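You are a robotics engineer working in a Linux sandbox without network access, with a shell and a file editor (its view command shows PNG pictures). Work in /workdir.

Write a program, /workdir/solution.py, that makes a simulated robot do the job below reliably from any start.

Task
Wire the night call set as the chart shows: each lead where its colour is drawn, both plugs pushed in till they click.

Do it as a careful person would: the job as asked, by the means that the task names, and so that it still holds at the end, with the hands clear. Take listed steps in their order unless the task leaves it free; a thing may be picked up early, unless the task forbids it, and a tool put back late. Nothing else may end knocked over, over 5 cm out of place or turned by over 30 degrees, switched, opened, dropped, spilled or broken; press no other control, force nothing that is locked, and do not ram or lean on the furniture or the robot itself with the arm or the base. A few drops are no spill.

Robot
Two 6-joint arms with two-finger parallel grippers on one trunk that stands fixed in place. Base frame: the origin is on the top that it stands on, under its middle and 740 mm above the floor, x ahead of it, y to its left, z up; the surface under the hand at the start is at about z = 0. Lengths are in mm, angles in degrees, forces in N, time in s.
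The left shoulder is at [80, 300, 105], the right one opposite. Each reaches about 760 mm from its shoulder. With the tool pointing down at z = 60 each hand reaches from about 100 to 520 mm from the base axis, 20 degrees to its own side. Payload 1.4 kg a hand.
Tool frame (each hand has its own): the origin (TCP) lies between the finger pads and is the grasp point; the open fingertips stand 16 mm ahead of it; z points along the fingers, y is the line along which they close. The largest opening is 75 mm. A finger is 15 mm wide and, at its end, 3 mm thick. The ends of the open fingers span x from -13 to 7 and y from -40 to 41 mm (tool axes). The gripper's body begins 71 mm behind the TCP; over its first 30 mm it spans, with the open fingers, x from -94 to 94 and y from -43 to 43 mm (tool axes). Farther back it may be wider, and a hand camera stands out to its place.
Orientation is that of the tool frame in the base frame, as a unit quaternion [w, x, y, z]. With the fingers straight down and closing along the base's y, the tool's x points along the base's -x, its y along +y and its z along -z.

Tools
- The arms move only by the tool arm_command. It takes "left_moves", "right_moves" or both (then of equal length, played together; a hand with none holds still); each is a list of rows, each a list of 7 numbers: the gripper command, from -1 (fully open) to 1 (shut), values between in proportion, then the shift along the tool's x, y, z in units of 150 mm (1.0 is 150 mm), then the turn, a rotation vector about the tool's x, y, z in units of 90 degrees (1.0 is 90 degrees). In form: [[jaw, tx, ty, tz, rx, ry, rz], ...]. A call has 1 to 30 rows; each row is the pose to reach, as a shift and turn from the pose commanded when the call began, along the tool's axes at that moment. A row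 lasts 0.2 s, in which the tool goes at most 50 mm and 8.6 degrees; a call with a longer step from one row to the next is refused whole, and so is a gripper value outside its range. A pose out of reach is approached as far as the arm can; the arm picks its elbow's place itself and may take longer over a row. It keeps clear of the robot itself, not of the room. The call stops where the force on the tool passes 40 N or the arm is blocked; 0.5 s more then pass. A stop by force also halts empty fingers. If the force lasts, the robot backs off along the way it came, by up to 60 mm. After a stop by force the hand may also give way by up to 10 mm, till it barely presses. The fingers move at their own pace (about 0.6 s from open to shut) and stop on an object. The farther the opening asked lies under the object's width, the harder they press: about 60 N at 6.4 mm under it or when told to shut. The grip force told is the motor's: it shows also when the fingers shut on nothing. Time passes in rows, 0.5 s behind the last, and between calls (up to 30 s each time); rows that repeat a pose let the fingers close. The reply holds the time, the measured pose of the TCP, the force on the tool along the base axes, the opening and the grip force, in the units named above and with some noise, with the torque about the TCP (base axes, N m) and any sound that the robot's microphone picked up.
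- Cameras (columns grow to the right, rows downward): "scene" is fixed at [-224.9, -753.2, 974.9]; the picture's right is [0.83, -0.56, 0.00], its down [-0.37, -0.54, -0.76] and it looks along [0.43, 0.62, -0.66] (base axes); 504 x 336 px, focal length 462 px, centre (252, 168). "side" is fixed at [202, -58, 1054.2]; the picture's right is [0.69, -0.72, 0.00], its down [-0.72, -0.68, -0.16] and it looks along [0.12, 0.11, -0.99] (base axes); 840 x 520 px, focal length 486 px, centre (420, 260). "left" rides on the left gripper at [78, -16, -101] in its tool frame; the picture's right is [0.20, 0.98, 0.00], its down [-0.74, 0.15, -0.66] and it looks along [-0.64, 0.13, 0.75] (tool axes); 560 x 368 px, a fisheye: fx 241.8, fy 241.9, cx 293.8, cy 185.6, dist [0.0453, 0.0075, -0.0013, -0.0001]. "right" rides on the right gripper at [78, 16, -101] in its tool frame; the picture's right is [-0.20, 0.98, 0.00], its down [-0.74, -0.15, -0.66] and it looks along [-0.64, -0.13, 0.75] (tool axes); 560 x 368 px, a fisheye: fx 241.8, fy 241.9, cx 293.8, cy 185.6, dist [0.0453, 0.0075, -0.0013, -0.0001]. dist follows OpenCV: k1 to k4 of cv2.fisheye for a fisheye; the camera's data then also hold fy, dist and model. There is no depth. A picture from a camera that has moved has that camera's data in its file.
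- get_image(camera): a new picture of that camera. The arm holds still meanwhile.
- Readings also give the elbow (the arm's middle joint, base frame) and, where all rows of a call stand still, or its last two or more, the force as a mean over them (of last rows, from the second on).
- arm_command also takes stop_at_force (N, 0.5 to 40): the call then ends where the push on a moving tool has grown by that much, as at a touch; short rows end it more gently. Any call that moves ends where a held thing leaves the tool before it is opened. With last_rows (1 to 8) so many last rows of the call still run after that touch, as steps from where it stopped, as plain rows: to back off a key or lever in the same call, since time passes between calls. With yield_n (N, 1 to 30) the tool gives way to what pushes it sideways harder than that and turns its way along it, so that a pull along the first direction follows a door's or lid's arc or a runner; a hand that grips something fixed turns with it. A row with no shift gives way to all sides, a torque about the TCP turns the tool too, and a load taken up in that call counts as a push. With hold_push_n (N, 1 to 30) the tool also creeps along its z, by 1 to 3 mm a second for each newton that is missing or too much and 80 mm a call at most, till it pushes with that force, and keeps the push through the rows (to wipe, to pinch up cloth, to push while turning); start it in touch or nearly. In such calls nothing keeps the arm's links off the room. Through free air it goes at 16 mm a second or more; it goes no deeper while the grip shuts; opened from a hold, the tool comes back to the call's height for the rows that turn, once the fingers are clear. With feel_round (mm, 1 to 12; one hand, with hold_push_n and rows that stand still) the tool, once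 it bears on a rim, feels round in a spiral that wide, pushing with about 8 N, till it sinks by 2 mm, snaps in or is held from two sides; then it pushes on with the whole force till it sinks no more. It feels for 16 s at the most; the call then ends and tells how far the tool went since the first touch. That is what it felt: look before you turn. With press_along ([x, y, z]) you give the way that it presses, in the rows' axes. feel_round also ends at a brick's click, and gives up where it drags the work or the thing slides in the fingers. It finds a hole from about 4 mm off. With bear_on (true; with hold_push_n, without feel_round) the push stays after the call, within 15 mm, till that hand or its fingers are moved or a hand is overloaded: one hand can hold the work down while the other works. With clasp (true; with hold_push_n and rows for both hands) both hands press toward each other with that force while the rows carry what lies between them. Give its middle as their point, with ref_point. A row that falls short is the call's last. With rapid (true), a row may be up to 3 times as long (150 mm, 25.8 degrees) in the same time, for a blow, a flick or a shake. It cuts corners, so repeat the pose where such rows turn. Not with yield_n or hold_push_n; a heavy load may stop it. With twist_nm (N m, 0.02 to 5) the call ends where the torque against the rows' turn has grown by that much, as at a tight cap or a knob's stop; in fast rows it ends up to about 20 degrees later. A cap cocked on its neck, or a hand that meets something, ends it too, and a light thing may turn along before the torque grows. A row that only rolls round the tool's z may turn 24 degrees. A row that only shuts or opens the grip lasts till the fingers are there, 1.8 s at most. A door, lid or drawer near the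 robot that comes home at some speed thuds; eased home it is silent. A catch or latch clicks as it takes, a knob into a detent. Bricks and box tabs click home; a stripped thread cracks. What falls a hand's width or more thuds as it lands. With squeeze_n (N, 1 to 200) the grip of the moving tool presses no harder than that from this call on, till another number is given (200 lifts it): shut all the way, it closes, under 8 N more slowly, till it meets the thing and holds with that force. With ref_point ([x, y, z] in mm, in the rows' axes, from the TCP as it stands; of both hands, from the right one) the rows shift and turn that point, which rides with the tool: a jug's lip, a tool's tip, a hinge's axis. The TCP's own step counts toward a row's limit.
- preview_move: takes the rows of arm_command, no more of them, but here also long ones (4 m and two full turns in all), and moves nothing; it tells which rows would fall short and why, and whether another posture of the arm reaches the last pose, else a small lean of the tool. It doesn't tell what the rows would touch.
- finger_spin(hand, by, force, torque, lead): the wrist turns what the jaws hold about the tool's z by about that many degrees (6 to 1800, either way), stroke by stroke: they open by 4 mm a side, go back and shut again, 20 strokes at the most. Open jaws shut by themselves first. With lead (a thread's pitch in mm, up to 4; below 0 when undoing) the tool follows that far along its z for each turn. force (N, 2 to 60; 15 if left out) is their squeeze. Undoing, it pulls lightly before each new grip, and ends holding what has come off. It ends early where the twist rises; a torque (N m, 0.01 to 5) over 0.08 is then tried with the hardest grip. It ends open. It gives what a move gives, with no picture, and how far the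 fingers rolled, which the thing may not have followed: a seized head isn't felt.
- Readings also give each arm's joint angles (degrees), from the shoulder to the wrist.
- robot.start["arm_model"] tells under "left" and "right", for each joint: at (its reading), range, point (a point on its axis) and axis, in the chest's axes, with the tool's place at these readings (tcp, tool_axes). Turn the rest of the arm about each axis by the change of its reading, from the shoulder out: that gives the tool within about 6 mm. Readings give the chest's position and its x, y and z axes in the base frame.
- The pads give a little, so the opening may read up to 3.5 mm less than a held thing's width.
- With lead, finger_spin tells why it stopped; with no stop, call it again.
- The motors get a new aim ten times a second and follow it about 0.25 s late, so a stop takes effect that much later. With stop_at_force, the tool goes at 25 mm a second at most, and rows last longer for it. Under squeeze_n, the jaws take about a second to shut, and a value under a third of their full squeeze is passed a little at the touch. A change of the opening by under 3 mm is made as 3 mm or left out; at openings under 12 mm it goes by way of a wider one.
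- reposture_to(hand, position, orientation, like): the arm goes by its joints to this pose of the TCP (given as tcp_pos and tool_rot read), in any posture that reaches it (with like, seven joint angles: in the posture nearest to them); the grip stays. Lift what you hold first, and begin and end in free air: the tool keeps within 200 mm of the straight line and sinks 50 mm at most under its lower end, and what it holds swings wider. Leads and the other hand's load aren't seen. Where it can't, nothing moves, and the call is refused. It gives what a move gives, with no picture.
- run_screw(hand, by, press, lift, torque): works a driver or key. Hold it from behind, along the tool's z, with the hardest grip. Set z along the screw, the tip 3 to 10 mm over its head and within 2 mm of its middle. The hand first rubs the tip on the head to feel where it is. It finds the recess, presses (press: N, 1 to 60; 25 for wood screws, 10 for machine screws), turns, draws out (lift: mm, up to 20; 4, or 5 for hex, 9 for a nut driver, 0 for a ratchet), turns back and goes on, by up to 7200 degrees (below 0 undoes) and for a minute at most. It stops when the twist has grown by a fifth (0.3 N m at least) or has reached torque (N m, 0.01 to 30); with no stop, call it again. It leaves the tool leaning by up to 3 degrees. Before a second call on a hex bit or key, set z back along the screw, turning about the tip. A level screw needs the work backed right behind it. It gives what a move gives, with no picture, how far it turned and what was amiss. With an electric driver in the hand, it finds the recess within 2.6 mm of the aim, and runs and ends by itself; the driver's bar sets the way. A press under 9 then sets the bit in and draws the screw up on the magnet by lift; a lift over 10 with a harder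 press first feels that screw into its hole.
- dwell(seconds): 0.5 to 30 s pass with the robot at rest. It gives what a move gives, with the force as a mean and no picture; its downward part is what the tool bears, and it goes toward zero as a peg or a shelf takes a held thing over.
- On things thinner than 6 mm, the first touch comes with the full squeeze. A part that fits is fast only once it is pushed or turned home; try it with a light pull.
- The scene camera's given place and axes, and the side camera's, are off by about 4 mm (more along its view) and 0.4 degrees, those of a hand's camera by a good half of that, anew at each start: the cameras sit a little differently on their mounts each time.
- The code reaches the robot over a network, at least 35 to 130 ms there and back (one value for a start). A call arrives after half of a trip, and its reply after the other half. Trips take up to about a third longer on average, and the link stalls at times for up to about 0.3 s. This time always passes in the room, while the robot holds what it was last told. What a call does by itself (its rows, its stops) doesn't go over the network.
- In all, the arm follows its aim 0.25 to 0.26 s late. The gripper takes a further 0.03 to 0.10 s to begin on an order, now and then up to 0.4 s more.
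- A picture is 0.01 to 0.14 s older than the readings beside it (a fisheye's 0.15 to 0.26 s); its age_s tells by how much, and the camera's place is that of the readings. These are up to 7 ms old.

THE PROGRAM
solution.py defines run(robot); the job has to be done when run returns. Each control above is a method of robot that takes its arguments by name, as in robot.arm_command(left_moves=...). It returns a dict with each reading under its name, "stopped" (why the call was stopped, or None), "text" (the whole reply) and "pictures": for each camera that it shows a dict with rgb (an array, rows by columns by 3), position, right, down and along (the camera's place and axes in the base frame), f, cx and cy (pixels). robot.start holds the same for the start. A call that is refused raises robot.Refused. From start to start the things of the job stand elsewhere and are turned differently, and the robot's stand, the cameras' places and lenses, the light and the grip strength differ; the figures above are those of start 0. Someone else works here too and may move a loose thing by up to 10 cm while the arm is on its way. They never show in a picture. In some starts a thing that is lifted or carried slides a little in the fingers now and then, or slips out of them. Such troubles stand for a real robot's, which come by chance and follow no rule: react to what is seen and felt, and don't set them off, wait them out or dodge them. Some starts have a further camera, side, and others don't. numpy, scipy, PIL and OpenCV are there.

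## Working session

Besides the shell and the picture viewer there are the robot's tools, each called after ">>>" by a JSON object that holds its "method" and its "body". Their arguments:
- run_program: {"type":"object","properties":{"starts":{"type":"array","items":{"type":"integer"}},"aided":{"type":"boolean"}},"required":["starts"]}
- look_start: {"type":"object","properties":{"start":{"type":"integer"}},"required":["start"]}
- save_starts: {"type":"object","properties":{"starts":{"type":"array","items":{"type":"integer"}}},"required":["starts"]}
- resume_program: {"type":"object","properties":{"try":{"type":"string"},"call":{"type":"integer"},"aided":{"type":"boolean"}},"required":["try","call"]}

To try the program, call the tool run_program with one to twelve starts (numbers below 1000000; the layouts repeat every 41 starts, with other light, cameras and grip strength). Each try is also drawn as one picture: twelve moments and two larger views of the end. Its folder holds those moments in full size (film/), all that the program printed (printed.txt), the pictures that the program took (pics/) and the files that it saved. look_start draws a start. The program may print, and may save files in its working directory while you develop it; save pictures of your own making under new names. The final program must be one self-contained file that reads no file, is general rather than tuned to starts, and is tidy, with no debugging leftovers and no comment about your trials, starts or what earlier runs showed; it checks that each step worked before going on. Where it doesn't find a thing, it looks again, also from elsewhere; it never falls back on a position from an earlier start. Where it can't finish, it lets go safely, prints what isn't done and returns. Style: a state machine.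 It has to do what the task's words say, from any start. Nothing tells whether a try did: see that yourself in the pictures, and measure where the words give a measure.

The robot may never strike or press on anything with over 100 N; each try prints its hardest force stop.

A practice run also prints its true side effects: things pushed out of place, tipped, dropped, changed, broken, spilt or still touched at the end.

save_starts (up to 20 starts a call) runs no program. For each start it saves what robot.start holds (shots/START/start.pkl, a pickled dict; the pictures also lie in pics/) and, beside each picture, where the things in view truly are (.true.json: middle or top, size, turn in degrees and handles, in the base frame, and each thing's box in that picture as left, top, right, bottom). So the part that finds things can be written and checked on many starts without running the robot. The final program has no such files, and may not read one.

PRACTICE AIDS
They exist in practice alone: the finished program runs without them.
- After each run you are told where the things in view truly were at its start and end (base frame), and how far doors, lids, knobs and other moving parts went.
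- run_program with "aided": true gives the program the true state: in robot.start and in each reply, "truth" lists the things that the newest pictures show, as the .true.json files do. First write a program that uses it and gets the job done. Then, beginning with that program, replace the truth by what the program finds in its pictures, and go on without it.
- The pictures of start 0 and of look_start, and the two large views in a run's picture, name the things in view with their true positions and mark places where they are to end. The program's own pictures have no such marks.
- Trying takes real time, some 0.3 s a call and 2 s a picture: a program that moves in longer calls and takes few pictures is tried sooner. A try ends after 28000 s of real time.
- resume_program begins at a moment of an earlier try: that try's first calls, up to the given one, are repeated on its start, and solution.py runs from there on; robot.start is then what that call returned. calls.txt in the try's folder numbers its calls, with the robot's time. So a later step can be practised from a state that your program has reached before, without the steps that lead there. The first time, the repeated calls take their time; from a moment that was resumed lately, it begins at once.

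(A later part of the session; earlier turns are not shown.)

```bash
cd /workdir/dev; ls; wc -l m*.py; ls /workdir; ls /workdir/runs 2>/dev/null | tail
```

```text
Gleft.npy
Gright.npy
base.py
build.py
core.py
dbg.py
e1.py
e2.py
e3.py
e4.py
e5.py
e6.py
e7.py
e8.py
e9.py
ed.py
fing.py
geo.py
hc.py
kfit.py
kin.py
m0.py
m1.pkl
m1.py
m2.pkl
m2.py
m3.py
m4.py
m5.py
m6.py
masks.py
mktemplate.py
model1.py
model2.py
mosaic.npy
off.py
old
ortho.py
plugs1.py
pr.py
res.py
sfm.pkl
sfm.py
sh.py
t1.py
t10.py
t11.py
t12.py
t13.py
t14.py
t15.py
t16.py
t17.py
t18.py
t19.py
t2.py
t20.py
t21.py
t22.py
t23.py
t24.py
t25.py
t26.py
t27.py
t28.py
t29.py
t3.py
t30.py
t31.py
t32.py
t33.py
t4.py
t5.py
t6.py
t7.py
t8.py
t9.py
table.py
te.py
template.txt
tl.py
tr.sh
view.py
   86 m0.py
   50 m1.py
  290 m2.py
  305 m3.py
  185 m4.py
  256 m5.py
  389 m6.py
   14 masks.py
   17 mktemplate.py
   34 model1.py
   22 model2.py
 1648 total
dev
pics
runs
shots
solution.py
start0
012_start0
013_start0
014_start1
014_start2
014_start3
015_start0
016_start1
017_start10
017_start16
017_start17
```

```bash
cd /workdir/dev; cat m0*.py m1*.py
```

```text
"""Wire the night call set: five leads, ten plugs, as the chart shows."""
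import base64
import copy
import zlib

import cv2
import numpy as np
from scipy.optimize import least_squares
from scipy.spatial.transform import Rotation

# Lengths are in mm, angles in degrees.  Poses are 4 x 4 matrices.  Unless a name says otherwise they are given in
# the set's frame: its origin is on the table under the middle of the row of sockets, x points into the sockets,
# y along the row to the left and z up.

HANDS = ("left", "right")
SOCKET_Y = np.array([315, 210, 118.5, 74.5, 30.5, -13.5, -105, -189, -231, -315])
SOCKET_Z = 42.2

# What is printed on the fronts of the units (names, labels and socket rings): 1 mm a cell, ink from 0 to 7.
PRINT_SHAPE = (49, 721)
PRINT_CORNER = (360, 79.3)
PRINT = """
@@TEMPLATE@@
"""


class Trouble(Exception):
    """A step didn't go as it should."""


# ---------------------------------------------------------------------------------------------------- geometry

def pose(rotation, position):
    result = np.eye(4)
    result[:3, :3], result[:3, 3] = rotation, position
    return result


def inverse(frame):
    return pose(frame[:3, :3].T, -frame[:3, :3].T @ frame[:3, 3])


def apply(frame, points):
    return np.asarray(points, float) @ frame[:3, :3].T + frame[:3, 3]


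def from_twist(twist):
    """The pose that is a shift (first three numbers) and a turn (last three)."""
    return pose(cv2.Rodrigues(np.radians(np.asarray(twist[3:6], float)))[0], twist[:3])


def to_twist(frame):
    return np.r_[frame[:3, 3], Rotation.from_matrix(frame[:3, :3]).as_rotvec(degrees=True)]


def nearest_rotation(matrix):
    u, _, v = np.linalg.svd(matrix)
    return u @ v


def shifted(frame, shift):
    return pose(frame[:3, :3], frame[:3, 3] + shift)


def unit(vector):
    return vector / np.linalg.norm(vector, axis=-1, keepdims=True)


def grid(xs, ys, zs):
    return np.stack(np.meshgrid(xs, ys, zs, indexing="ij"), axis=-1).reshape(-1, 3).astype(float)


def heading(yaw):
    return np.array([np.cos(np.radians(yaw)), np.sin(np.radians(yaw)), 0.0])


def wrapped(angle):
    return (angle + 180) % 360 - 180


def hand_pose(position, yaw, tilt):
    """Fingers down, leaning forward by tilt, with the hand's camera looking along yaw."""
    turn = Rotation.from_euler("ZY", [yaw, -tilt], degrees=True).as_matrix()
    return pose(turn @ np.diag([-1.0, 1.0, -1.0]), position)


# ---------------------------------------------------------------------------------------------------- the arms

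class Chain:
    """The kinematics of one arm in the base frame, by the angles that its six motors read."""
    JOINTS = [0, 1, 3, 4, 5, 6]

    def __init__(self, start, hand):
        model = start["arm_model"][hand]
        chest = pose(np.array(start["chest axes"]).T, start["chest position"])
        self.home = np.array(model["at"])[self.JOINTS]
        self.limits = np.array(model["range"])[self.JOINTS]
        self.points = apply(chest, np.array(model["point"])[self.JOINTS])
        self.axes = unit(np.array(model["axis"])[self.JOINTS] @ chest[:3, :3].T)
        self.tool = chest @ pose(nearest_rotation(np.array(model["tool_axes"]).T), model["tcp"])

    def forward(self, angles):
        """The tool's pose, and the joints' axes and a point on each."""
        frame, axes, points = np.eye(4), np.empty((6, 3)), np.empty((6, 3))
        for i, turn in enumerate(np.radians(angles - self.home)):
            axes[i], points[i] = frame[:3, :3] @ self.axes[i], apply(frame, self.points[i])
            rotation = cv2.Rodrigues(self.axes[i] * turn)[0]
            frame = frame @ pose(rotation, self.points[i] - rotation @ self.points[i])
        return frame @ self.tool, axes, points

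    def tool_at(self, angles):
        return self.forward(angles)[0]

    def jacobian(self, angles, point=(0, 0, 0)):
        """How a point of the tool shifts and the tool turns for each degree of each joint."""
        frame, axes, points = self.forward(angles)
        return np.vstack([np.radians(np.cross(axes, apply(frame, point) - points)).T, axes.T])

    def solve(self, goal, seed):
        """The angles that give the pose, or None."""
        angles = np.array(seed, float)
        for _ in range(25):
            frame, axes, points = self.forward(angles)
            miss = np.r_[goal[:3, 3] - frame[:3, 3], np.degrees(cv2.Rodrigues(goal[:3, :3] @ frame[:3, :3].T)[0][:, 0])]
            if np.abs(miss).max() < 0.01:
                return angles
            jacobian = np.vstack([np.radians(np.cross(axes, frame[:3, 3] - points)).T, axes.T])
            step = np.linalg.solve(jacobian.T @ jacobian + 1e-4 * np.eye(6), jacobian.T @ miss)
            angles += step * min(1.0, 25 / np.abs(step).max())
        return None

    def margin(self, angles):
        """How far the nearest joint is from its limit."""
        return min((angles - self.limits[:, 0]).min(), (self.limits[:, 1] - angles).min())
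```

```bash
cd /workdir/dev; cat m2.py
```

```text
# ---------------------------------------------------------------------------------------------------- pictures

# One finger (tool axes, y outward from its pad) and the gripper's body, as the corners of convex shapes.
FINGER = np.array([[6, 0, 16], [6, 3, 16], [-6, 0, 16], [-6, 3, 16], [7, 0, -66], [7, 26, -40], [7, 24, -66],
                   [-45, 0, -28], [-45, 12, -30], [-70, 0, -45], [-70, 24, -66]], float)
FINGERTIP = np.array([[6, 0, 16], [6, 2.4, 16], [-6.3, 0, 16], [-6.3, 2.4, 16], [6.4, 0, -10], [6.4, 7, -10],
                      [-25, 0, -10], [-25, 7.8, -10]])
BODY = np.array([[x, y, z] for x in (-94, 10) for y in (-46, 46) for z in (-130, -62)], float)


def camera_pose(picture):
    axes = np.stack([picture["right"], picture["down"], picture["along"]], axis=1)
    return pose(nearest_rotation(axes), picture["position"])


class View:
    """A picture of a hand's fisheye camera.  Calibration.locate gives it its pose."""

    def __init__(self, picture, hand, angles, opening):
        self.hand, self.angles, self.opening = hand, angles, opening
        self.rgb = np.asarray(picture["rgb"]).astype(np.float32)
        self.gray = self.rgb.mean(axis=2)
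        self.focal = np.array([picture["f"], picture["fy"]])
        self.centre = np.array([picture["cx"], picture["cy"]])
        self.distortion = np.r_[np.asarray(picture["dist"])[::-1], 1.0]
        self.camera = self.mount = self.free = self.lit = None
        self.marks = 0

    def pixels(self, points, camera=None):
        local = apply(inverse(self.camera if camera is None else camera), points)
        radius = np.hypot(local[..., 0], local[..., 1]) + 1e-9
        angle = np.arctan2(radius, local[..., 2])
        bent = angle * np.polyval(self.distortion, np.minimum(angle, 1.6) ** 2)
        return self.centre + self.focal * local[..., :2] * (bent / radius)[..., None]

    def tool(self):
        return self.camera @ inverse(self.mount)

    def rays(self, pixels):
        """Unit directions through pixels."""
        flat = (np.asarray(pixels, float) - self.centre) / self.focal
        bent = np.linalg.norm(flat, axis=-1) + 1e-9
        angle = bent
        for _ in range(6):
            angle = bent / np.polyval(self.distortion, angle ** 2)
        local = np.concatenate([flat * (np.sin(angle) / bent)[..., None], np.cos(angle)[..., None]], axis=-1)
        return local @ self.camera[:3, :3].T

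    def on_level(self, pixels, height):
        rays = self.rays(pixels)
        return self.camera[:3, 3] + rays * ((height - self.camera[2, 3]) / np.minimum(rays[..., 2:], -1e-3))

    @staticmethod
    def sample(image, pixels):
        return cv2.remap(image, np.asarray(pixels, np.float32), None, cv2.INTER_LINEAR)

    def shape_mask(self, corners, camera=None):
        """The pixels that a convex shape covers."""
        share = np.linspace(0, 1, 5)[:, None, None, None]
        points = (corners[:, None] * share + corners[None] * (1 - share)).reshape(-1, 3)
        mask = np.zeros(self.gray.shape, np.uint8)
        outline = cv2.convexHull(np.round(self.pixels(points, camera) * 8).astype(np.int32))
        return cv2.fillConvexPoly(mask, outline, 1, shift=3)

    def finger(self, shape, side):
        return (shape + [0, self.opening / 2, 0]) * [1, side, 1]

    def fingertips(self, mount):
        """Points of the two open fingers (tool axes) and the pixels that show them, where these stand out clearly."""
        points, pixels = [], []
        for side in (1, -1):
            point = self.finger(np.array([6.0, 1.5, 12]), side)
            expected = self.pixels(point, mount)
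            column, row = np.round(expected).astype(int)
            outline = (self.pixels(self.finger(FINGERTIP, side), mount) - [column - 12, row - 12]) * 8 + 3.5
            shape = cv2.fillConvexPoly(np.full((200, 200), 255, np.uint8), cv2.convexHull(np.round(outline).astype(np.int32)), 0)
            shape = cv2.GaussianBlur(cv2.resize(shape, (25, 25), interpolation=cv2.INTER_AREA).astype(np.float32), (0, 0), 0.8)
            seen = self.gray[row - 24:row + 25, column - 24:column + 25]
            score = cv2.matchTemplate(seen, shape, cv2.TM_CCOEFF_NORMED)
            j, i = np.add(np.unravel_index(score[1:-1, 1:-1].argmax(), (23, 23)), 1)
            if score[j, i] > 0.94:
                points.append(point)
                pixels.append(expected + [i - 12 + parabola_peak(*score[j, i - 1:i + 2]),
                                          j - 12 + parabola_peak(*score[j - 1:j + 2, i])])
        return np.array(points), np.array(pixels)

    def set_mount(self, mount):
        """Given the camera's pose on the tool, mark the pixels that show neither the gripper nor the lens's rim."""
        self.mount = mount
        rows, columns = np.indices(self.gray.shape)
        self.lit = np.hypot(columns - self.centre[0], rows - self.centre[1]) < 282
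        hidden = self.shape_mask(BODY, mount)
        for side in (1, -1):
            hidden |= self.shape_mask(self.finger(FINGER, side), mount)
        self.gripper = hidden > 0
        self.free = (self.lit & (cv2.dilate(hidden, np.ones((7, 7), np.uint8)) == 0)).astype(np.float32)


def parabola_peak(before, at, after):
    return 0.5 * (before - after) / min(before - 2 * at + after, -1e-9)


class Fronts:
    """Finds the print on the units' fronts in a picture."""
    SCALE = 2
    BANDS = ((2, 15), (16, 29), (28, 48))

    def __init__(self):
        cells = np.frombuffer(zlib.decompress(base64.b64decode(PRINT)), np.uint8).reshape(PRINT_SHAPE)
        self.coarse = cv2.GaussianBlur(1 - cells.astype(np.float32) / 7, (0, 0), 1.0)
        rows, columns = np.indices((PRINT_SHAPE[0] * self.SCALE, PRINT_SHAPE[1] * self.SCALE), np.float32) / self.SCALE
        fine = cv2.remap(1 - cells.astype(np.float32) / 7, columns, rows, cv2.INTER_CUBIC, None, cv2.BORDER_REPLICATE)
        self.fine = cv2.GaussianBlur(fine, (0, 0), 0.5 * self.SCALE)
        self.patches = []
        for top, bottom in self.BANDS:
            inked = np.flatnonzero(cells[top + 2:bottom - 1].max(axis=0) > 1)
            for run in np.split(inked, np.flatnonzero(np.diff(inked) > 5) + 1):
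                cuts = np.linspace(run[0] - 2, run[-1] + 2, 2 + (run[-1] - run[0]) // 23).round().astype(int)
                self.patches += [(top, bottom, left, right) for left, right in zip(cuts, cuts[1:])]

    @staticmethod
    def point(row, column):
        row, column = np.broadcast_arrays(row, column)
        return np.stack([0.0 * row, PRINT_CORNER[0] - column, PRINT_CORNER[1] - row], axis=-1)

    def match(self, view, camera, reach):
        """Points of the fronts and the pixels that show them, each within reach (mm) of where camera puts it."""
        points, pixels, scale = [], [], self.SCALE
        for top, bottom, left, right in self.patches:
            middle = self.point((top + bottom) / 2, (left + right) / 2)
            probe = view.pixels(middle + [[0, 0, 0], [0, 1, 0], [0, 0, 1]], camera)
            if np.linalg.svd(probe[1:] - probe[0])[1][1] < 0.42 or middle[0] < camera[0, 3]:
                continue
            rows = np.arange((top - reach) * scale, (bottom + reach) * scale + 1) / scale
            columns = np.arange((left - reach) * scale, (right + reach) * scale + 1) / scale
            grid = view.pixels(self.point(rows[:, None], columns[None]), camera)
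            free = view.sample(view.free, grid)
            if free.mean() < 0.4:
                continue
            patch = self.fine[top * scale:bottom * scale + 1, left * scale:right * scale + 1]
            seen = cv2.GaussianBlur(view.sample(view.gray, grid), (0, 0), 0.4 * scale)
            score = cv2.matchTemplate(seen, patch, cv2.TM_CCOEFF_NORMED)
            j, i = np.unravel_index(score.argmax(), score.shape)
            inside = 0 < j < score.shape[0] - 1 and 0 < i < score.shape[1] - 1
            if not inside or score[j, i] < 0.7 or free[j:j + patch.shape[0], i:i + patch.shape[1]].min() < 0.5:
                continue
            down = (j + parabola_peak(*score[j - 1:j + 2, i])) / scale - reach
            across = (i + parabola_peak(*score[j, i - 1:i + 2])) / scale - reach
            points.append(middle)
            pixels.append(view.pixels(middle - [0, across, down], camera))
        return np.array(points).reshape(-1, 3), np.array(pixels).reshape(-1, 2)

    def guesses(self, view, camera):
        """Matches like those of match, for when the set's place isn't known yet: the likeliest places of its units."""
        found = []
        for distance in range(-70, 71, 14):
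            ys, zs = camera[1, 3] + np.arange(300, -300, -1.0), np.arange(130, -20, -1.0)
            plane = np.stack(np.broadcast_arrays(float(distance), ys[None], zs[:, None]), axis=-1)
            grid = view.pixels(plane, camera)
            seen = cv2.GaussianBlur(view.sample(view.gray, grid), (0, 0), 1.0)
            for middle in (315, 210, 96, 8, -105, -210, -315):
                left = PRINT_CORNER[0] - middle - 38
                score = cv2.matchTemplate(seen, self.coarse[:, left:left + 77], cv2.TM_CCOEFF_NORMED)
                j, i = np.unravel_index(score.argmax(), score.shape)
                rows, columns = np.array([8, 8, 38, 38]), np.array([8, 68, 8, 68])
                found.append((score[j, i], self.point(rows, left + columns), grid[j + rows, i + columns]))
        return [guess[1:] for guess in sorted(found, key=lambda guess: -guess[0])[:12]]


class Calibration:
    """A Kalman filter for the place of the set and for what the arms' readings are off by.

    Its state: the set's pose in the base frame, and for each arm its joints' offsets, their play, and the shift of
    the camera on its mount.  Every picture that shows the units' fronts corrects it.
    """
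    PLAY = np.array([0.5, 0.4, 0.4, 0.6, 0.4, 0.4])
    PIXEL_NOISE = 0.25

    def __init__(self, start, chains):
        self.chains, self.fronts = chains, Fronts()
        self.state = np.r_[480.0, np.zeros(41)]
        arm = np.r_[1.5, 1.5, 1.5, 2.5, 2.5, 2.5, self.PLAY, 2.0, 2.0, 2.0, 0.25, 0.25, 0.25]
        self.spread = np.diag(np.r_[80, 200, 0.5, 0.1, 0.1, 10, arm, arm] ** 2)
        self.nominal = {hand: inverse(chains[hand].tool) @ camera_pose(start["pictures"][hand]) for hand in HANDS}
        self.last_angles = {hand: chains[hand].home for hand in HANDS}

    @staticmethod
    def part(hand, name):
        first = 6 + 18 * HANDS.index(hand) + {"offset": 0, "play": 6, "mount": 12}[name]
        return slice(first, first + 6)

    def set_pose(self):
        """The set's frame in the base frame."""
        return from_twist(self.state[:6])

    def error(self, hand):
        return self.state[self.part(hand, "offset")] + self.state[self.part(hand, "play")]

    def mount(self, hand):
        return self.nominal[hand] @ from_twist(self.state[self.part(hand, "mount")])

    def tool(self, hand, angles):
        """Where the tool truly is at these readings."""
        return inverse(self.set_pose()) @ self.chains[hand].tool_at(angles + self.error(hand))

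    def angles_for(self, hand, goal, seed):
        """The readings at which the tool truly is at goal, or None."""
        angles = self.chains[hand].solve(self.set_pose() @ goal, seed + self.error(hand))
        return None if angles is None else angles - self.error(hand)

    def camera(self, view):
        return self.tool(view.hand, view.angles) @ self.mount(view.hand)

    def correct(self, predict, measured, noise, columns):
        """An iterated, robust Kalman step.  Returns the state's new spread and each measurement's miss."""
        before, jacobian = self.state.copy(), np.zeros((measured.size, self.state.size))
        for step in range(7):
            predicted = predict()
            if step in (0, 1, 3):
                for column in columns:
                    self.state[column] += 1e-3
                    jacobian[:, column] = (predict() - predicted).ravel() / 1e-3
                    self.state[column] -= 1e-3
            miss = np.linalg.norm(measured - predicted, axis=1)
            scale = max(1.5 * noise, 1.5 * np.median(miss))
            variance = np.repeat(noise ** 2 * (1 + (miss / scale) ** 2) ** 2, measured.shape[1])
            gain = np.linalg.solve(jacobian @ self.spread @ jacobian.T + np.diag(variance), jacobian @ self.spread).T
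            self.state = before + gain @ ((measured - predicted).ravel() + jacobian @ (self.state - before))
        spread = self.spread - gain @ jacobian @ self.spread
        return (spread + spread.T) / 2, np.linalg.norm(measured - predict(), axis=1)

    def fit(self, view, points, pixels, noise):
        first = self.part(view.hand, "offset").start
        return self.correct(lambda: view.pixels(points, self.camera(view)), pixels, noise,
                            [*range(6), *range(first, first + 18)])

    def learn_mount(self, view):
        """Correct the camera's place on the hand by where it sees the open fingers."""
        points, pixels = view.fingertips(self.mount(view.hand))
        if len(points):
            part = self.part(view.hand, "mount")
            self.spread, _ = self.correct(lambda: view.pixels(points, self.mount(view.hand)), pixels, 0.4,
                                          range(part.start, part.stop))

    def loosen(self, hand, angles):
        """The joints' play and give change as the arm moves."""
        keep = np.ones(self.state.size)
        part = self.part(hand, "play")
        keep[part] = 0.93 * np.exp(-np.abs(angles - self.last_angles[hand]).mean() / 25)
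        self.state *= keep
        self.spread *= np.outer(keep, keep)
        self.spread[part, part] += np.diag((1 - keep[part] ** 2) * self.PLAY ** 2)
        self.last_angles[hand] = angles

    def track(self, view, reaches):
        """Correct the state by matches sought within each of the reaches in turn.  Returns how many fit, and the spread."""
        before = self.state.copy()
        for reach in reaches:
            points, pixels = self.fronts.match(view, self.camera(view), reach)
            if len(points) < 4:
                return 0, None
            self.state = before.copy()
            spread, miss = self.fit(view, points, pixels, self.PIXEL_NOISE)
        return int((miss < 0.8).sum()), spread

    def locate(self, view, search=False):
        """Give the view its pose, and learn from it.  With search, the set is sought in the whole picture."""
        if view.opening > 74:
            self.learn_mount(view)
        view.set_mount(self.mount(view.hand))
        self.loosen(view.hand, view.angles)
        before = self.state.copy()
        best = (0, before, self.spread)
        if search:
            attempts = [(guess, (7, 4, 2), 10) for guess in self.fronts.guesses(view, self.camera(view))]
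        else:
            attempts = [(None, (5, 2), 5), (None, (12, 5, 2), 6)]
        for guess, reaches, fewest in attempts:
            self.state = before.copy()
            if guess is not None:
                self.fit(view, *guess, 1.5)
            count, spread = self.track(view, reaches)
            if count > best[0] and count >= fewest:
                best = (count, self.state.copy(), spread)
            if best[0] >= 10 and not search:
                break
        view.marks, self.state, self.spread = best
        view.camera, view.mount = self.camera(view), self.mount(view.hand)
```

```bash
cd /workdir/dev; cat m3.py
```

```text
# ---------------------------------------------------------------------------------------------------- the plugs

class Kind:
    """A lead's colour (as shares of the table's red, green and blue) and the shape of its plugs.

    A plug's frame has its origin in the middle of the grip and its x along the pin.
    """
    half = 15

    def __init__(self, tint, radius, pin):
        self.tint, self.radius, self.pin, self.tip = np.array(tint), radius, pin, self.half + pin
        self.grip = self.rings((-self.half, radius - 0.3), (self.half, radius - 0.3))
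        self.boot = self.rings((-self.half - 9, 2.8), (-self.half, 3.6))

    @staticmethod
    def rings(*sections):
        angles = np.linspace(0, 2 * np.pi, 24, endpoint=False)
        return np.concatenate([np.c_[np.full(24, x), r * np.cos(angles), r * np.sin(angles)] for x, r in sections])


KINDS = {"black": Kind((0.24, 0.25, 0.30), 6.0, 9),
         "blue": Kind((0.29, 0.57, 1.42), 7.5, 30),
         "green": Kind((0.32, 0.82, 0.56), 6.2, 14),
         "red": Kind((1.09, 0.41, 0.46), 7.5, 30),
         "yellow": Kind((1.24, 1.26, 0.36), 6.2, 14)}
DIRECTIONS = np.stack([np.cos(np.arange(64) * np.pi / 32), np.sin(np.arange(64) * np.pi / 32)])


def plug_pose(position, yaw, pitch=0.0):
    return pose(Rotation.from_euler("ZY", [yaw, -pitch], degrees=True).as_matrix(), position)


def yaw_of(frame):
    return np.degrees(np.arctan2(frame[1, 0], frame[0, 0]))


def wood_colour(view):
    """The table's colour in this picture."""
    pixels = np.stack(np.indices(view.gray.shape)[::-1], axis=-1)[::4, ::4]
    spots = view.on_level(pixels, 0)
    near = np.linalg.norm(spots - view.camera[:3, 3], axis=-1) < 420
    table = near & (spots[..., 0] < -15) & (spots[..., 0] > -420) & (view.free[::4, ::4] > 0)
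    return np.median(view.rgb[::4, ::4][table], axis=0)


def colour_shares(view, wood):
    """For each colour, how much of each pixel it covers, from 0 (bare wood) to 1."""
    relative = cv2.GaussianBlur(view.rgb, (0, 0), 0.6) / wood.astype(np.float32)
    shares, misfits = {}, {}
    for colour, kind in KINDS.items():
        if colour != "black":
            basis = np.stack([kind.tint, np.ones(3)]).astype(np.float32)
            amounts = relative @ np.linalg.pinv(basis)
            total = np.maximum(amounts.sum(axis=2), 0.3)
            shares[colour] = np.clip(amounts[..., 0] / total, 0, 1)
            misfits[colour] = np.linalg.norm(relative - np.maximum(amounts, [0, -1]) @ basis, axis=2) / total
    least = np.min(list(misfits.values()), axis=0)
    for colour in shares:
        shares[colour] *= (misfits[colour] <= least) & (misfits[colour] < 0.25)
    brightest = (relative * np.float32([1, 0.9, 0.65])).max(axis=2)
    around = cv2.blur(cv2.morphologyEx(relative[..., 0], cv2.MORPH_CLOSE, np.ones((31, 31), np.uint8)), (15, 15))
    around = np.clip(around, 0.6, 1.3)
    shares["black"] = np.clip((0.75 * around - brightest) / (0.75 * around - 0.27), 0, 1)
    for colour in ("blue", "green", "red"):
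        shares[colour] *= np.clip((brightest - 0.22) / 0.15, 0, 1)
        shares["black"] *= np.clip(2 - 3 * shares[colour], 0, 1)
    coloured = (np.max([shares[colour] for colour in misfits], axis=0) > 0.7).astype(np.uint8)
    shaded = cv2.dilate(coloured, cv2.getStructuringElement(cv2.MORPH_ELLIPSE, (19, 19))) > 0
    shares["black"] = np.where(shaded, np.clip((shares["black"] - 0.65) / 0.3, 0, 1), shares["black"])
    return shares


def outside(view, frame, rings, pixels, camera=None):
    """How far the pixels lie outside the outline of a convex part of a plug."""
    return (pixels @ DIRECTIONS - (view.pixels(apply(frame, rings), camera) @ DIRECTIONS).max(axis=0)).max(axis=1)


def coverage(view, kind, frame, pixels, camera=None, softness=0.7):
    distance = np.minimum(outside(view, frame, kind.grip, pixels, camera), outside(view, frame, kind.boot, pixels, camera))
    return 1 / (1 + np.exp(np.clip(distance / softness, -30, 30)))


def pixels_around(view, kind, frame, usable, margin, camera=None):
    """The usable pixels on and near a plug's outline, but for those where its cord leaves."""
    outline = view.pixels(apply(frame, np.r_[kind.grip, kind.boot]), camera)
    low = np.maximum(outline.min(axis=0) - margin, 0).astype(int)
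    high = np.maximum(outline.max(axis=0) + margin + 1, 0).astype(int)
    pixels = np.argwhere(usable[low[1]:high[1], low[0]:high[0]] > 0)[:, ::-1] + low
    cord = kind.rings((-kind.half - 11, 5), (-kind.half - 25, 9))
    near = np.minimum(outside(view, frame, kind.grip, pixels, camera), outside(view, frame, kind.boot, pixels, camera)) < margin
    return pixels[near & (outside(view, frame, cord, pixels, camera) > 0)]


class Sighting:
    """A plug that lies on the table, as one picture shows it."""

    def __init__(self, tabletop, colour, frame, fit, cord):
        self.tabletop, self.colour, self.frame, self.fit, self.cord = tabletop, colour, frame, fit, cord
        self.kind, self.position, self.yaw = KINDS[colour], frame[:3, 3], yaw_of(frame)
        self.merit = fit + 0.2 * cord - np.linalg.norm(self.position - tabletop.view.camera[:3, 3]) / 2000


def distinct(sightings):
    """The best sighting of each plug, the best of all first."""
    kept = []
    for sighting in sorted(sightings, key=lambda sighting: -sighting.merit):
        if not any(other.colour == sighting.colour and np.linalg.norm(other.position - sighting.position) < 14 for other in kept):
            kept.append(sighting)
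    return kept


def others(colour):
    return [other for other in KINDS if other != colour]


class Tabletop:
    """What one picture shows of the table."""

    def __init__(self, view):
        self.view, self.wood = view, wood_colour(view)
        self.shares = colour_shares(view, self.wood)

    def share(self, colours):
        return np.max([self.shares[colour] for colour in colours], axis=0)

    def at(self, points, colours, slack=0):
        """How much of a lead of these colours is seen at each point, or within slack pixels of it."""
        pixels = self.view.pixels(points.reshape(-1, points.shape[-2], 3))
        share = cv2.dilate(self.share(colours) * self.view.free, np.ones((2 * slack + 1,) * 2))
        return self.view.sample(share, pixels).reshape(points.shape[:-1])

    def distances(self, points):
        """How far off each point is seen: infinitely if it is hidden."""
        pixels = self.view.pixels(points.reshape(-1, points.shape[-2], 3))
        visible = self.view.sample(self.view.free, pixels).reshape(points.shape[:-1]) > 0.9
        return np.where(visible, np.linalg.norm(points - self.view.camera[:3, 3], axis=-1), np.inf)

    def cord_behind(self, colour, frame):
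        """How plainly a cord leaves a plug's rear end, from 0 to 1."""
        turns, lengths = np.radians(np.arange(-40, 41, 4))[:, None], np.arange(3, 19, 2.0)
        points = np.broadcast_arrays(-KINDS[colour].half - 8 - lengths * np.cos(turns), lengths * np.sin(turns), -1.0)
        return min(1.0, 1.5 * self.at(apply(frame, np.stack(points, axis=-1)), [colour]).mean(axis=1).max())

    def fit_plug(self, colour, position, yaw):
        """Fit a plug that lies on the table to the pixels of its colour.  Other leads may lie across it."""
        view, kind = self.view, KINDS[colour]
        usable = view.free * (cv2.dilate(self.share(others(colour)) * (self.shares[colour] < 0.5), np.ones((3, 3))) < 0.6)
        distance = np.linalg.norm(position - view.camera[:3, 3])
        values = np.r_[position[:2], yaw]

        def frame(values):
            return plug_pose([values[0], values[1], kind.radius], values[2])

        for margin, softness in ((5, 1.0), (2.5, 0.5)):
            pixels = pixels_around(view, kind, frame(values), usable, max(3, margin * view.focal[0] / distance))
            if len(pixels) < 40:
                return None
            pixels = pixels[::1 + len(pixels) // 900]
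            seen = self.shares[colour][pixels[:, 1], pixels[:, 0]]
            start = values
            values = start + least_squares(lambda step: coverage(view, kind, frame(start + step), pixels, None, softness) - seen,
                                           np.zeros(3), loss="soft_l1", f_scale=0.4, x_scale=[1, 1, 4], xtol=0.01, max_nfev=10).x
        drawn = coverage(view, kind, frame(values), pixels, None, 0.5)
        fit = 1 - ((drawn - seen) ** 2).sum() / max((drawn ** 2).sum(), 1)
        outline = view.pixels(apply(frame(values), np.r_[kind.grip, kind.boot]))[None]
        if fit < 0.65 or view.sample(view.free, outline).mean() < 0.93 or view.sample(usable, outline).mean() < 0.35:
            return None
        return Sighting(self, colour, frame(values), fit, self.cord_behind(colour, frame(values)))

    def plugs(self, colours, near=None, within=None):
        """The plugs of these colours that lie on the table, or on it within some distance of a point."""
        view, found = self.view, []
        spots = view.on_level(np.stack(np.indices(view.gray.shape)[::-1], axis=-1), 6.5)
        distances = np.linalg.norm(spots - view.camera[:3, 3], axis=-1)
        table = (view.free > 0) & (spots[..., 0] < -8) & (distances < 420)
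        if near is not None:
            table &= np.linalg.norm(spots - near, axis=-1) < within
        for colour in colours:
            covered = ((self.shares[colour] > 0.5) & table).astype(np.uint8)
            thickness = (cv2.distanceTransform(covered, cv2.DIST_L2, 5) - 0.3) * distances / view.focal[0]
            count, labels = cv2.connectedComponents((thickness > 0.62 * KINDS[colour].radius).astype(np.uint8))
            for label in range(1, count):
                core = spots[labels == label]
                if len(core) < 4 or thickness[labels == label].max() > 14:
                    continue
                middle = core.mean(axis=0)
                axis = np.linalg.svd((core - middle)[:, :2], full_matrices=False)[2][0]
                yaw = np.degrees(np.arctan2(axis[1], axis[0]))
                found += [self.fit_plug(colour, middle + 1.5 * heading(turn), turn) for turn in (yaw, yaw + 180)]
        return distinct([sighting for sighting in found if sighting])

    def covers(self, plug):
        """Whether leads fill the place of a plug here, as they do if it still lies there, half hidden."""
        return self.at(apply(plug.frame, grid(np.arange(-12, 13, 3), [-3, 0, 3], [2])), KINDS).mean() > 0.7

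    def fit_cord(self, colour, frame):
        """The pose of the piece of cord that lies nearest to a pose, or None."""
        frames = [frame @ plug_pose([0, y, 0], yaw) for y in np.arange(-14, 14.1, 0.7) for yaw in range(-24, 25, 4)]
        lines = grid(np.arange(-10, 7, 2), [-6, -1.5, 0, 1.5, 6], [0])
        seen = self.at(np.array([apply(frame, lines) for frame in frames]), [colour]).reshape(len(frames), -1, 5).mean(axis=1)
        scores = seen @ [-0.4, 0.3, 0.4, 0.3, -0.4] - [np.linalg.norm((other - frame)[:3, 3]) / 100 for other in frames]
        return frames[scores.argmax()] if scores.max() > 0.4 else None


def cords_at(tabletops, points, colours):
    """Whether a lead of these colours lies at each point (0 to 1), by the picture that shows it from nearest."""
    amounts = np.array([tabletop.at(points, colours) for tabletop in tabletops])
    distances = np.array([tabletop.distances(points) for tabletop in tabletops])
    nearest = np.take_along_axis(amounts, distances.argmin(axis=0)[None], axis=0)[0]
    return np.where(np.isfinite(distances.min(axis=0)), np.clip(2.5 * nearest - 0.75, 0, 1), 0.1)


def occupied(tabletops, points, colours):
    """Whether a lead of these colours is at each point in space (0 to 1): all near pictures have to agree."""
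    amounts = np.array([tabletop.at(points, colours, slack=1) for tabletop in tabletops])
    distances = np.array([tabletop.distances(points) for tabletop in tabletops])
    near = distances <= np.clip(np.sort(distances, axis=0)[:2][-1], 400, 520)
    return np.clip(3 * np.where(near, amounts, 1).min(axis=0) - 1, 0, 1) * near.any(axis=0)


def follow_cord(tabletops, plug):
    """Places along a plug's cord: how far each lies behind the plug, and its pose with x toward the plug."""
    point, yaw = apply(plug.frame, [-26, 0, 0]) * [1, 1, 0] + [0, 0, 3], plug.yaw
    turns = np.arange(-30, 31, 5)
    for behind in range(34, 150, 8):
        lines = point - np.array([heading(yaw + turn) for turn in turns])[:, None] * np.arange(2, 17, 2)[:, None]
        scores = cords_at(tabletops, lines, [plug.colour]).mean(axis=1) - (turns / 90) ** 2
        if scores.max() < 0.3:
            return
        yaw += turns[scores.argmax()]
        point = point - 8 * heading(yaw)
        yield behind, plug_pose(point, yaw)


def rim_scores(view, held, radius, angles, colour, offsets):
    """How plainly a picture shows a held grip's rim (at these angles from its top), with its middle at each of the offsets."""
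    outward = np.c_[0 * angles, np.sin(np.radians(angles)), np.cos(np.radians(angles))]
    unlike = cv2.GaussianBlur(np.linalg.norm(view.rgb - colour, axis=2).astype(np.float32), (0, 0), 0.5)
    inner, outer = (view.sample(unlike, view.pixels(apply(held, offsets[:, None] + (radius + side) * outward), view.mount))
                    for side in (-0.55, 0.55))
    edge = (outer - inner) / (0.35 * inner + 25)
    return (edge / (1 + np.abs(edge) / 2)).mean(axis=1)


def fit_held(view, colour, held, wood):
    """A held plug's pose from the rims at both ends of its grip, given how far forward its tip is; None if they aren't seen."""
    kind = KINDS[colour]
    rear_end = apply(held, grid([-kind.half], np.arange(-5, 5.1, 0.5), np.arange(-9, 9.1, 0.5)))
    seen = view.sample(view.rgb, view.pixels(rear_end[None], view.mount))[0]
    likeness = -seen.sum(axis=1) if colour == "black" else seen / wood @ (kind.tint - kind.tint.mean())
    lit = np.median(seen[likeness >= np.percentile(likeness, 70)], axis=0)
    ys, zs = np.zeros(1) if colour == "black" else np.arange(-1, 1.1, 0.25), np.arange(-12, 12.1, 0.25)
    offsets, shape = grid([0], ys, zs), (len(ys), len(zs))
    rear = rim_scores(view, held, kind.radius - 0.1, np.arange(0, 360, 10), lit, offsets - [kind.half, 0, 0])
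    front = rim_scores(view, held, kind.radius - 0.7, np.arange(-40, 41, 8), lit if colour == "black" else lit / 2,
                       offsets + [kind.half, 0, 0])
    rear, front = np.broadcast_arrays(rear.reshape(shape)[:, :, None], front.reshape(shape)[:, None, :])
    y, z_rear, z_front = np.meshgrid(ys, zs, zs, indexing="ij")
    z, pitch = (z_rear + z_front) / 2, np.degrees(np.arctan((z_front - z_rear) / (2 * kind.half)))
    scores = rear + 0.5 * front - 0.02 * (y ** 2 + (z / 4) ** 2 + (pitch / 9) ** 2)
    best = np.unravel_index(scores.argmax(), scores.shape)
    return held @ plug_pose([0, y[best], z[best]], 0, pitch[best]) if rear[best] > 0.15 and front[best] > 0.3 else None


def in_socket(tabletops, socket, colour):
    """Whether a plug of this colour sticks in a socket; None if no picture shows the place."""
    misses = []
    for tabletop in tabletops:
        points = grid(np.arange(-29, -18), [SOCKET_Y[socket]], [SOCKET_Z + 2])[None]
        if tabletop.distances(points).max() < 480:
            seen = np.median(tabletop.view.sample(tabletop.view.rgb, tabletop.view.pixels(points))[0], axis=0)
            miss = np.log((seen + 1) / tabletop.wood / KINDS[colour].tint)
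            misses.append(np.linalg.norm(miss - 0.5 * miss.mean()))
    return bool(min(misses) < 0.45) if misses else None


# ---------------------------------------------------------------------------------------------------- the chart

INKS = {"black": (0.2, 0.2, 0.2), "blue": (0.25, 0.45, 0.85), "green": (0.25, 0.65, 0.35), "red": (0.9, 0.27, 0.25),
        "yellow": (0.97, 0.8, 0.2)}


def wiring_on_chart(view):
    """The colour for each socket, from left to right, or None.

    The leads are drawn hanging from the row of sockets, so a level line just under that row crosses ten strokes.
    """
    plane = np.stack(np.broadcast_arrays(200.0, np.arange(420, -420, -1.0), np.arange(420, 80, -1.0)[:, None]), axis=-1)
    pixels = view.pixels(plane)
    picture = cv2.blur(view.sample(view.rgb * view.free[..., None], pixels), (1, 7))
    paper = cv2.blur(cv2.morphologyEx(picture, cv2.MORPH_CLOSE, np.ones((1, 17))), (5, 5))
    white = paper.min(axis=2) > 0.7 * np.percentile(paper.min(axis=2), 95)
    ink = (1 - picture / np.maximum(paper, 1)) * cv2.erode(white.astype(np.uint8), np.ones((3, 15)))[..., None]
    darkening = unit(1 - np.array(list(INKS.values())))
    readings = []
    for row in ink:
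        inked = np.flatnonzero(row.max(axis=1) > 0.35)
        strokes = [run for run in np.split(inked, np.flatnonzero(np.diff(inked) > 1) + 1) if len(run) > 1]
        colours = tuple(list(INKS)[(darkening @ row[stroke].sum(axis=0)).argmax()] for stroke in strokes)
        if sorted(colours) == sorted(2 * list(INKS)):
            readings.append(colours)
    best = max(readings, key=readings.count, default=None)
    return best if readings.count(best) >= max(10, 0.8 * len(readings)) else None
```

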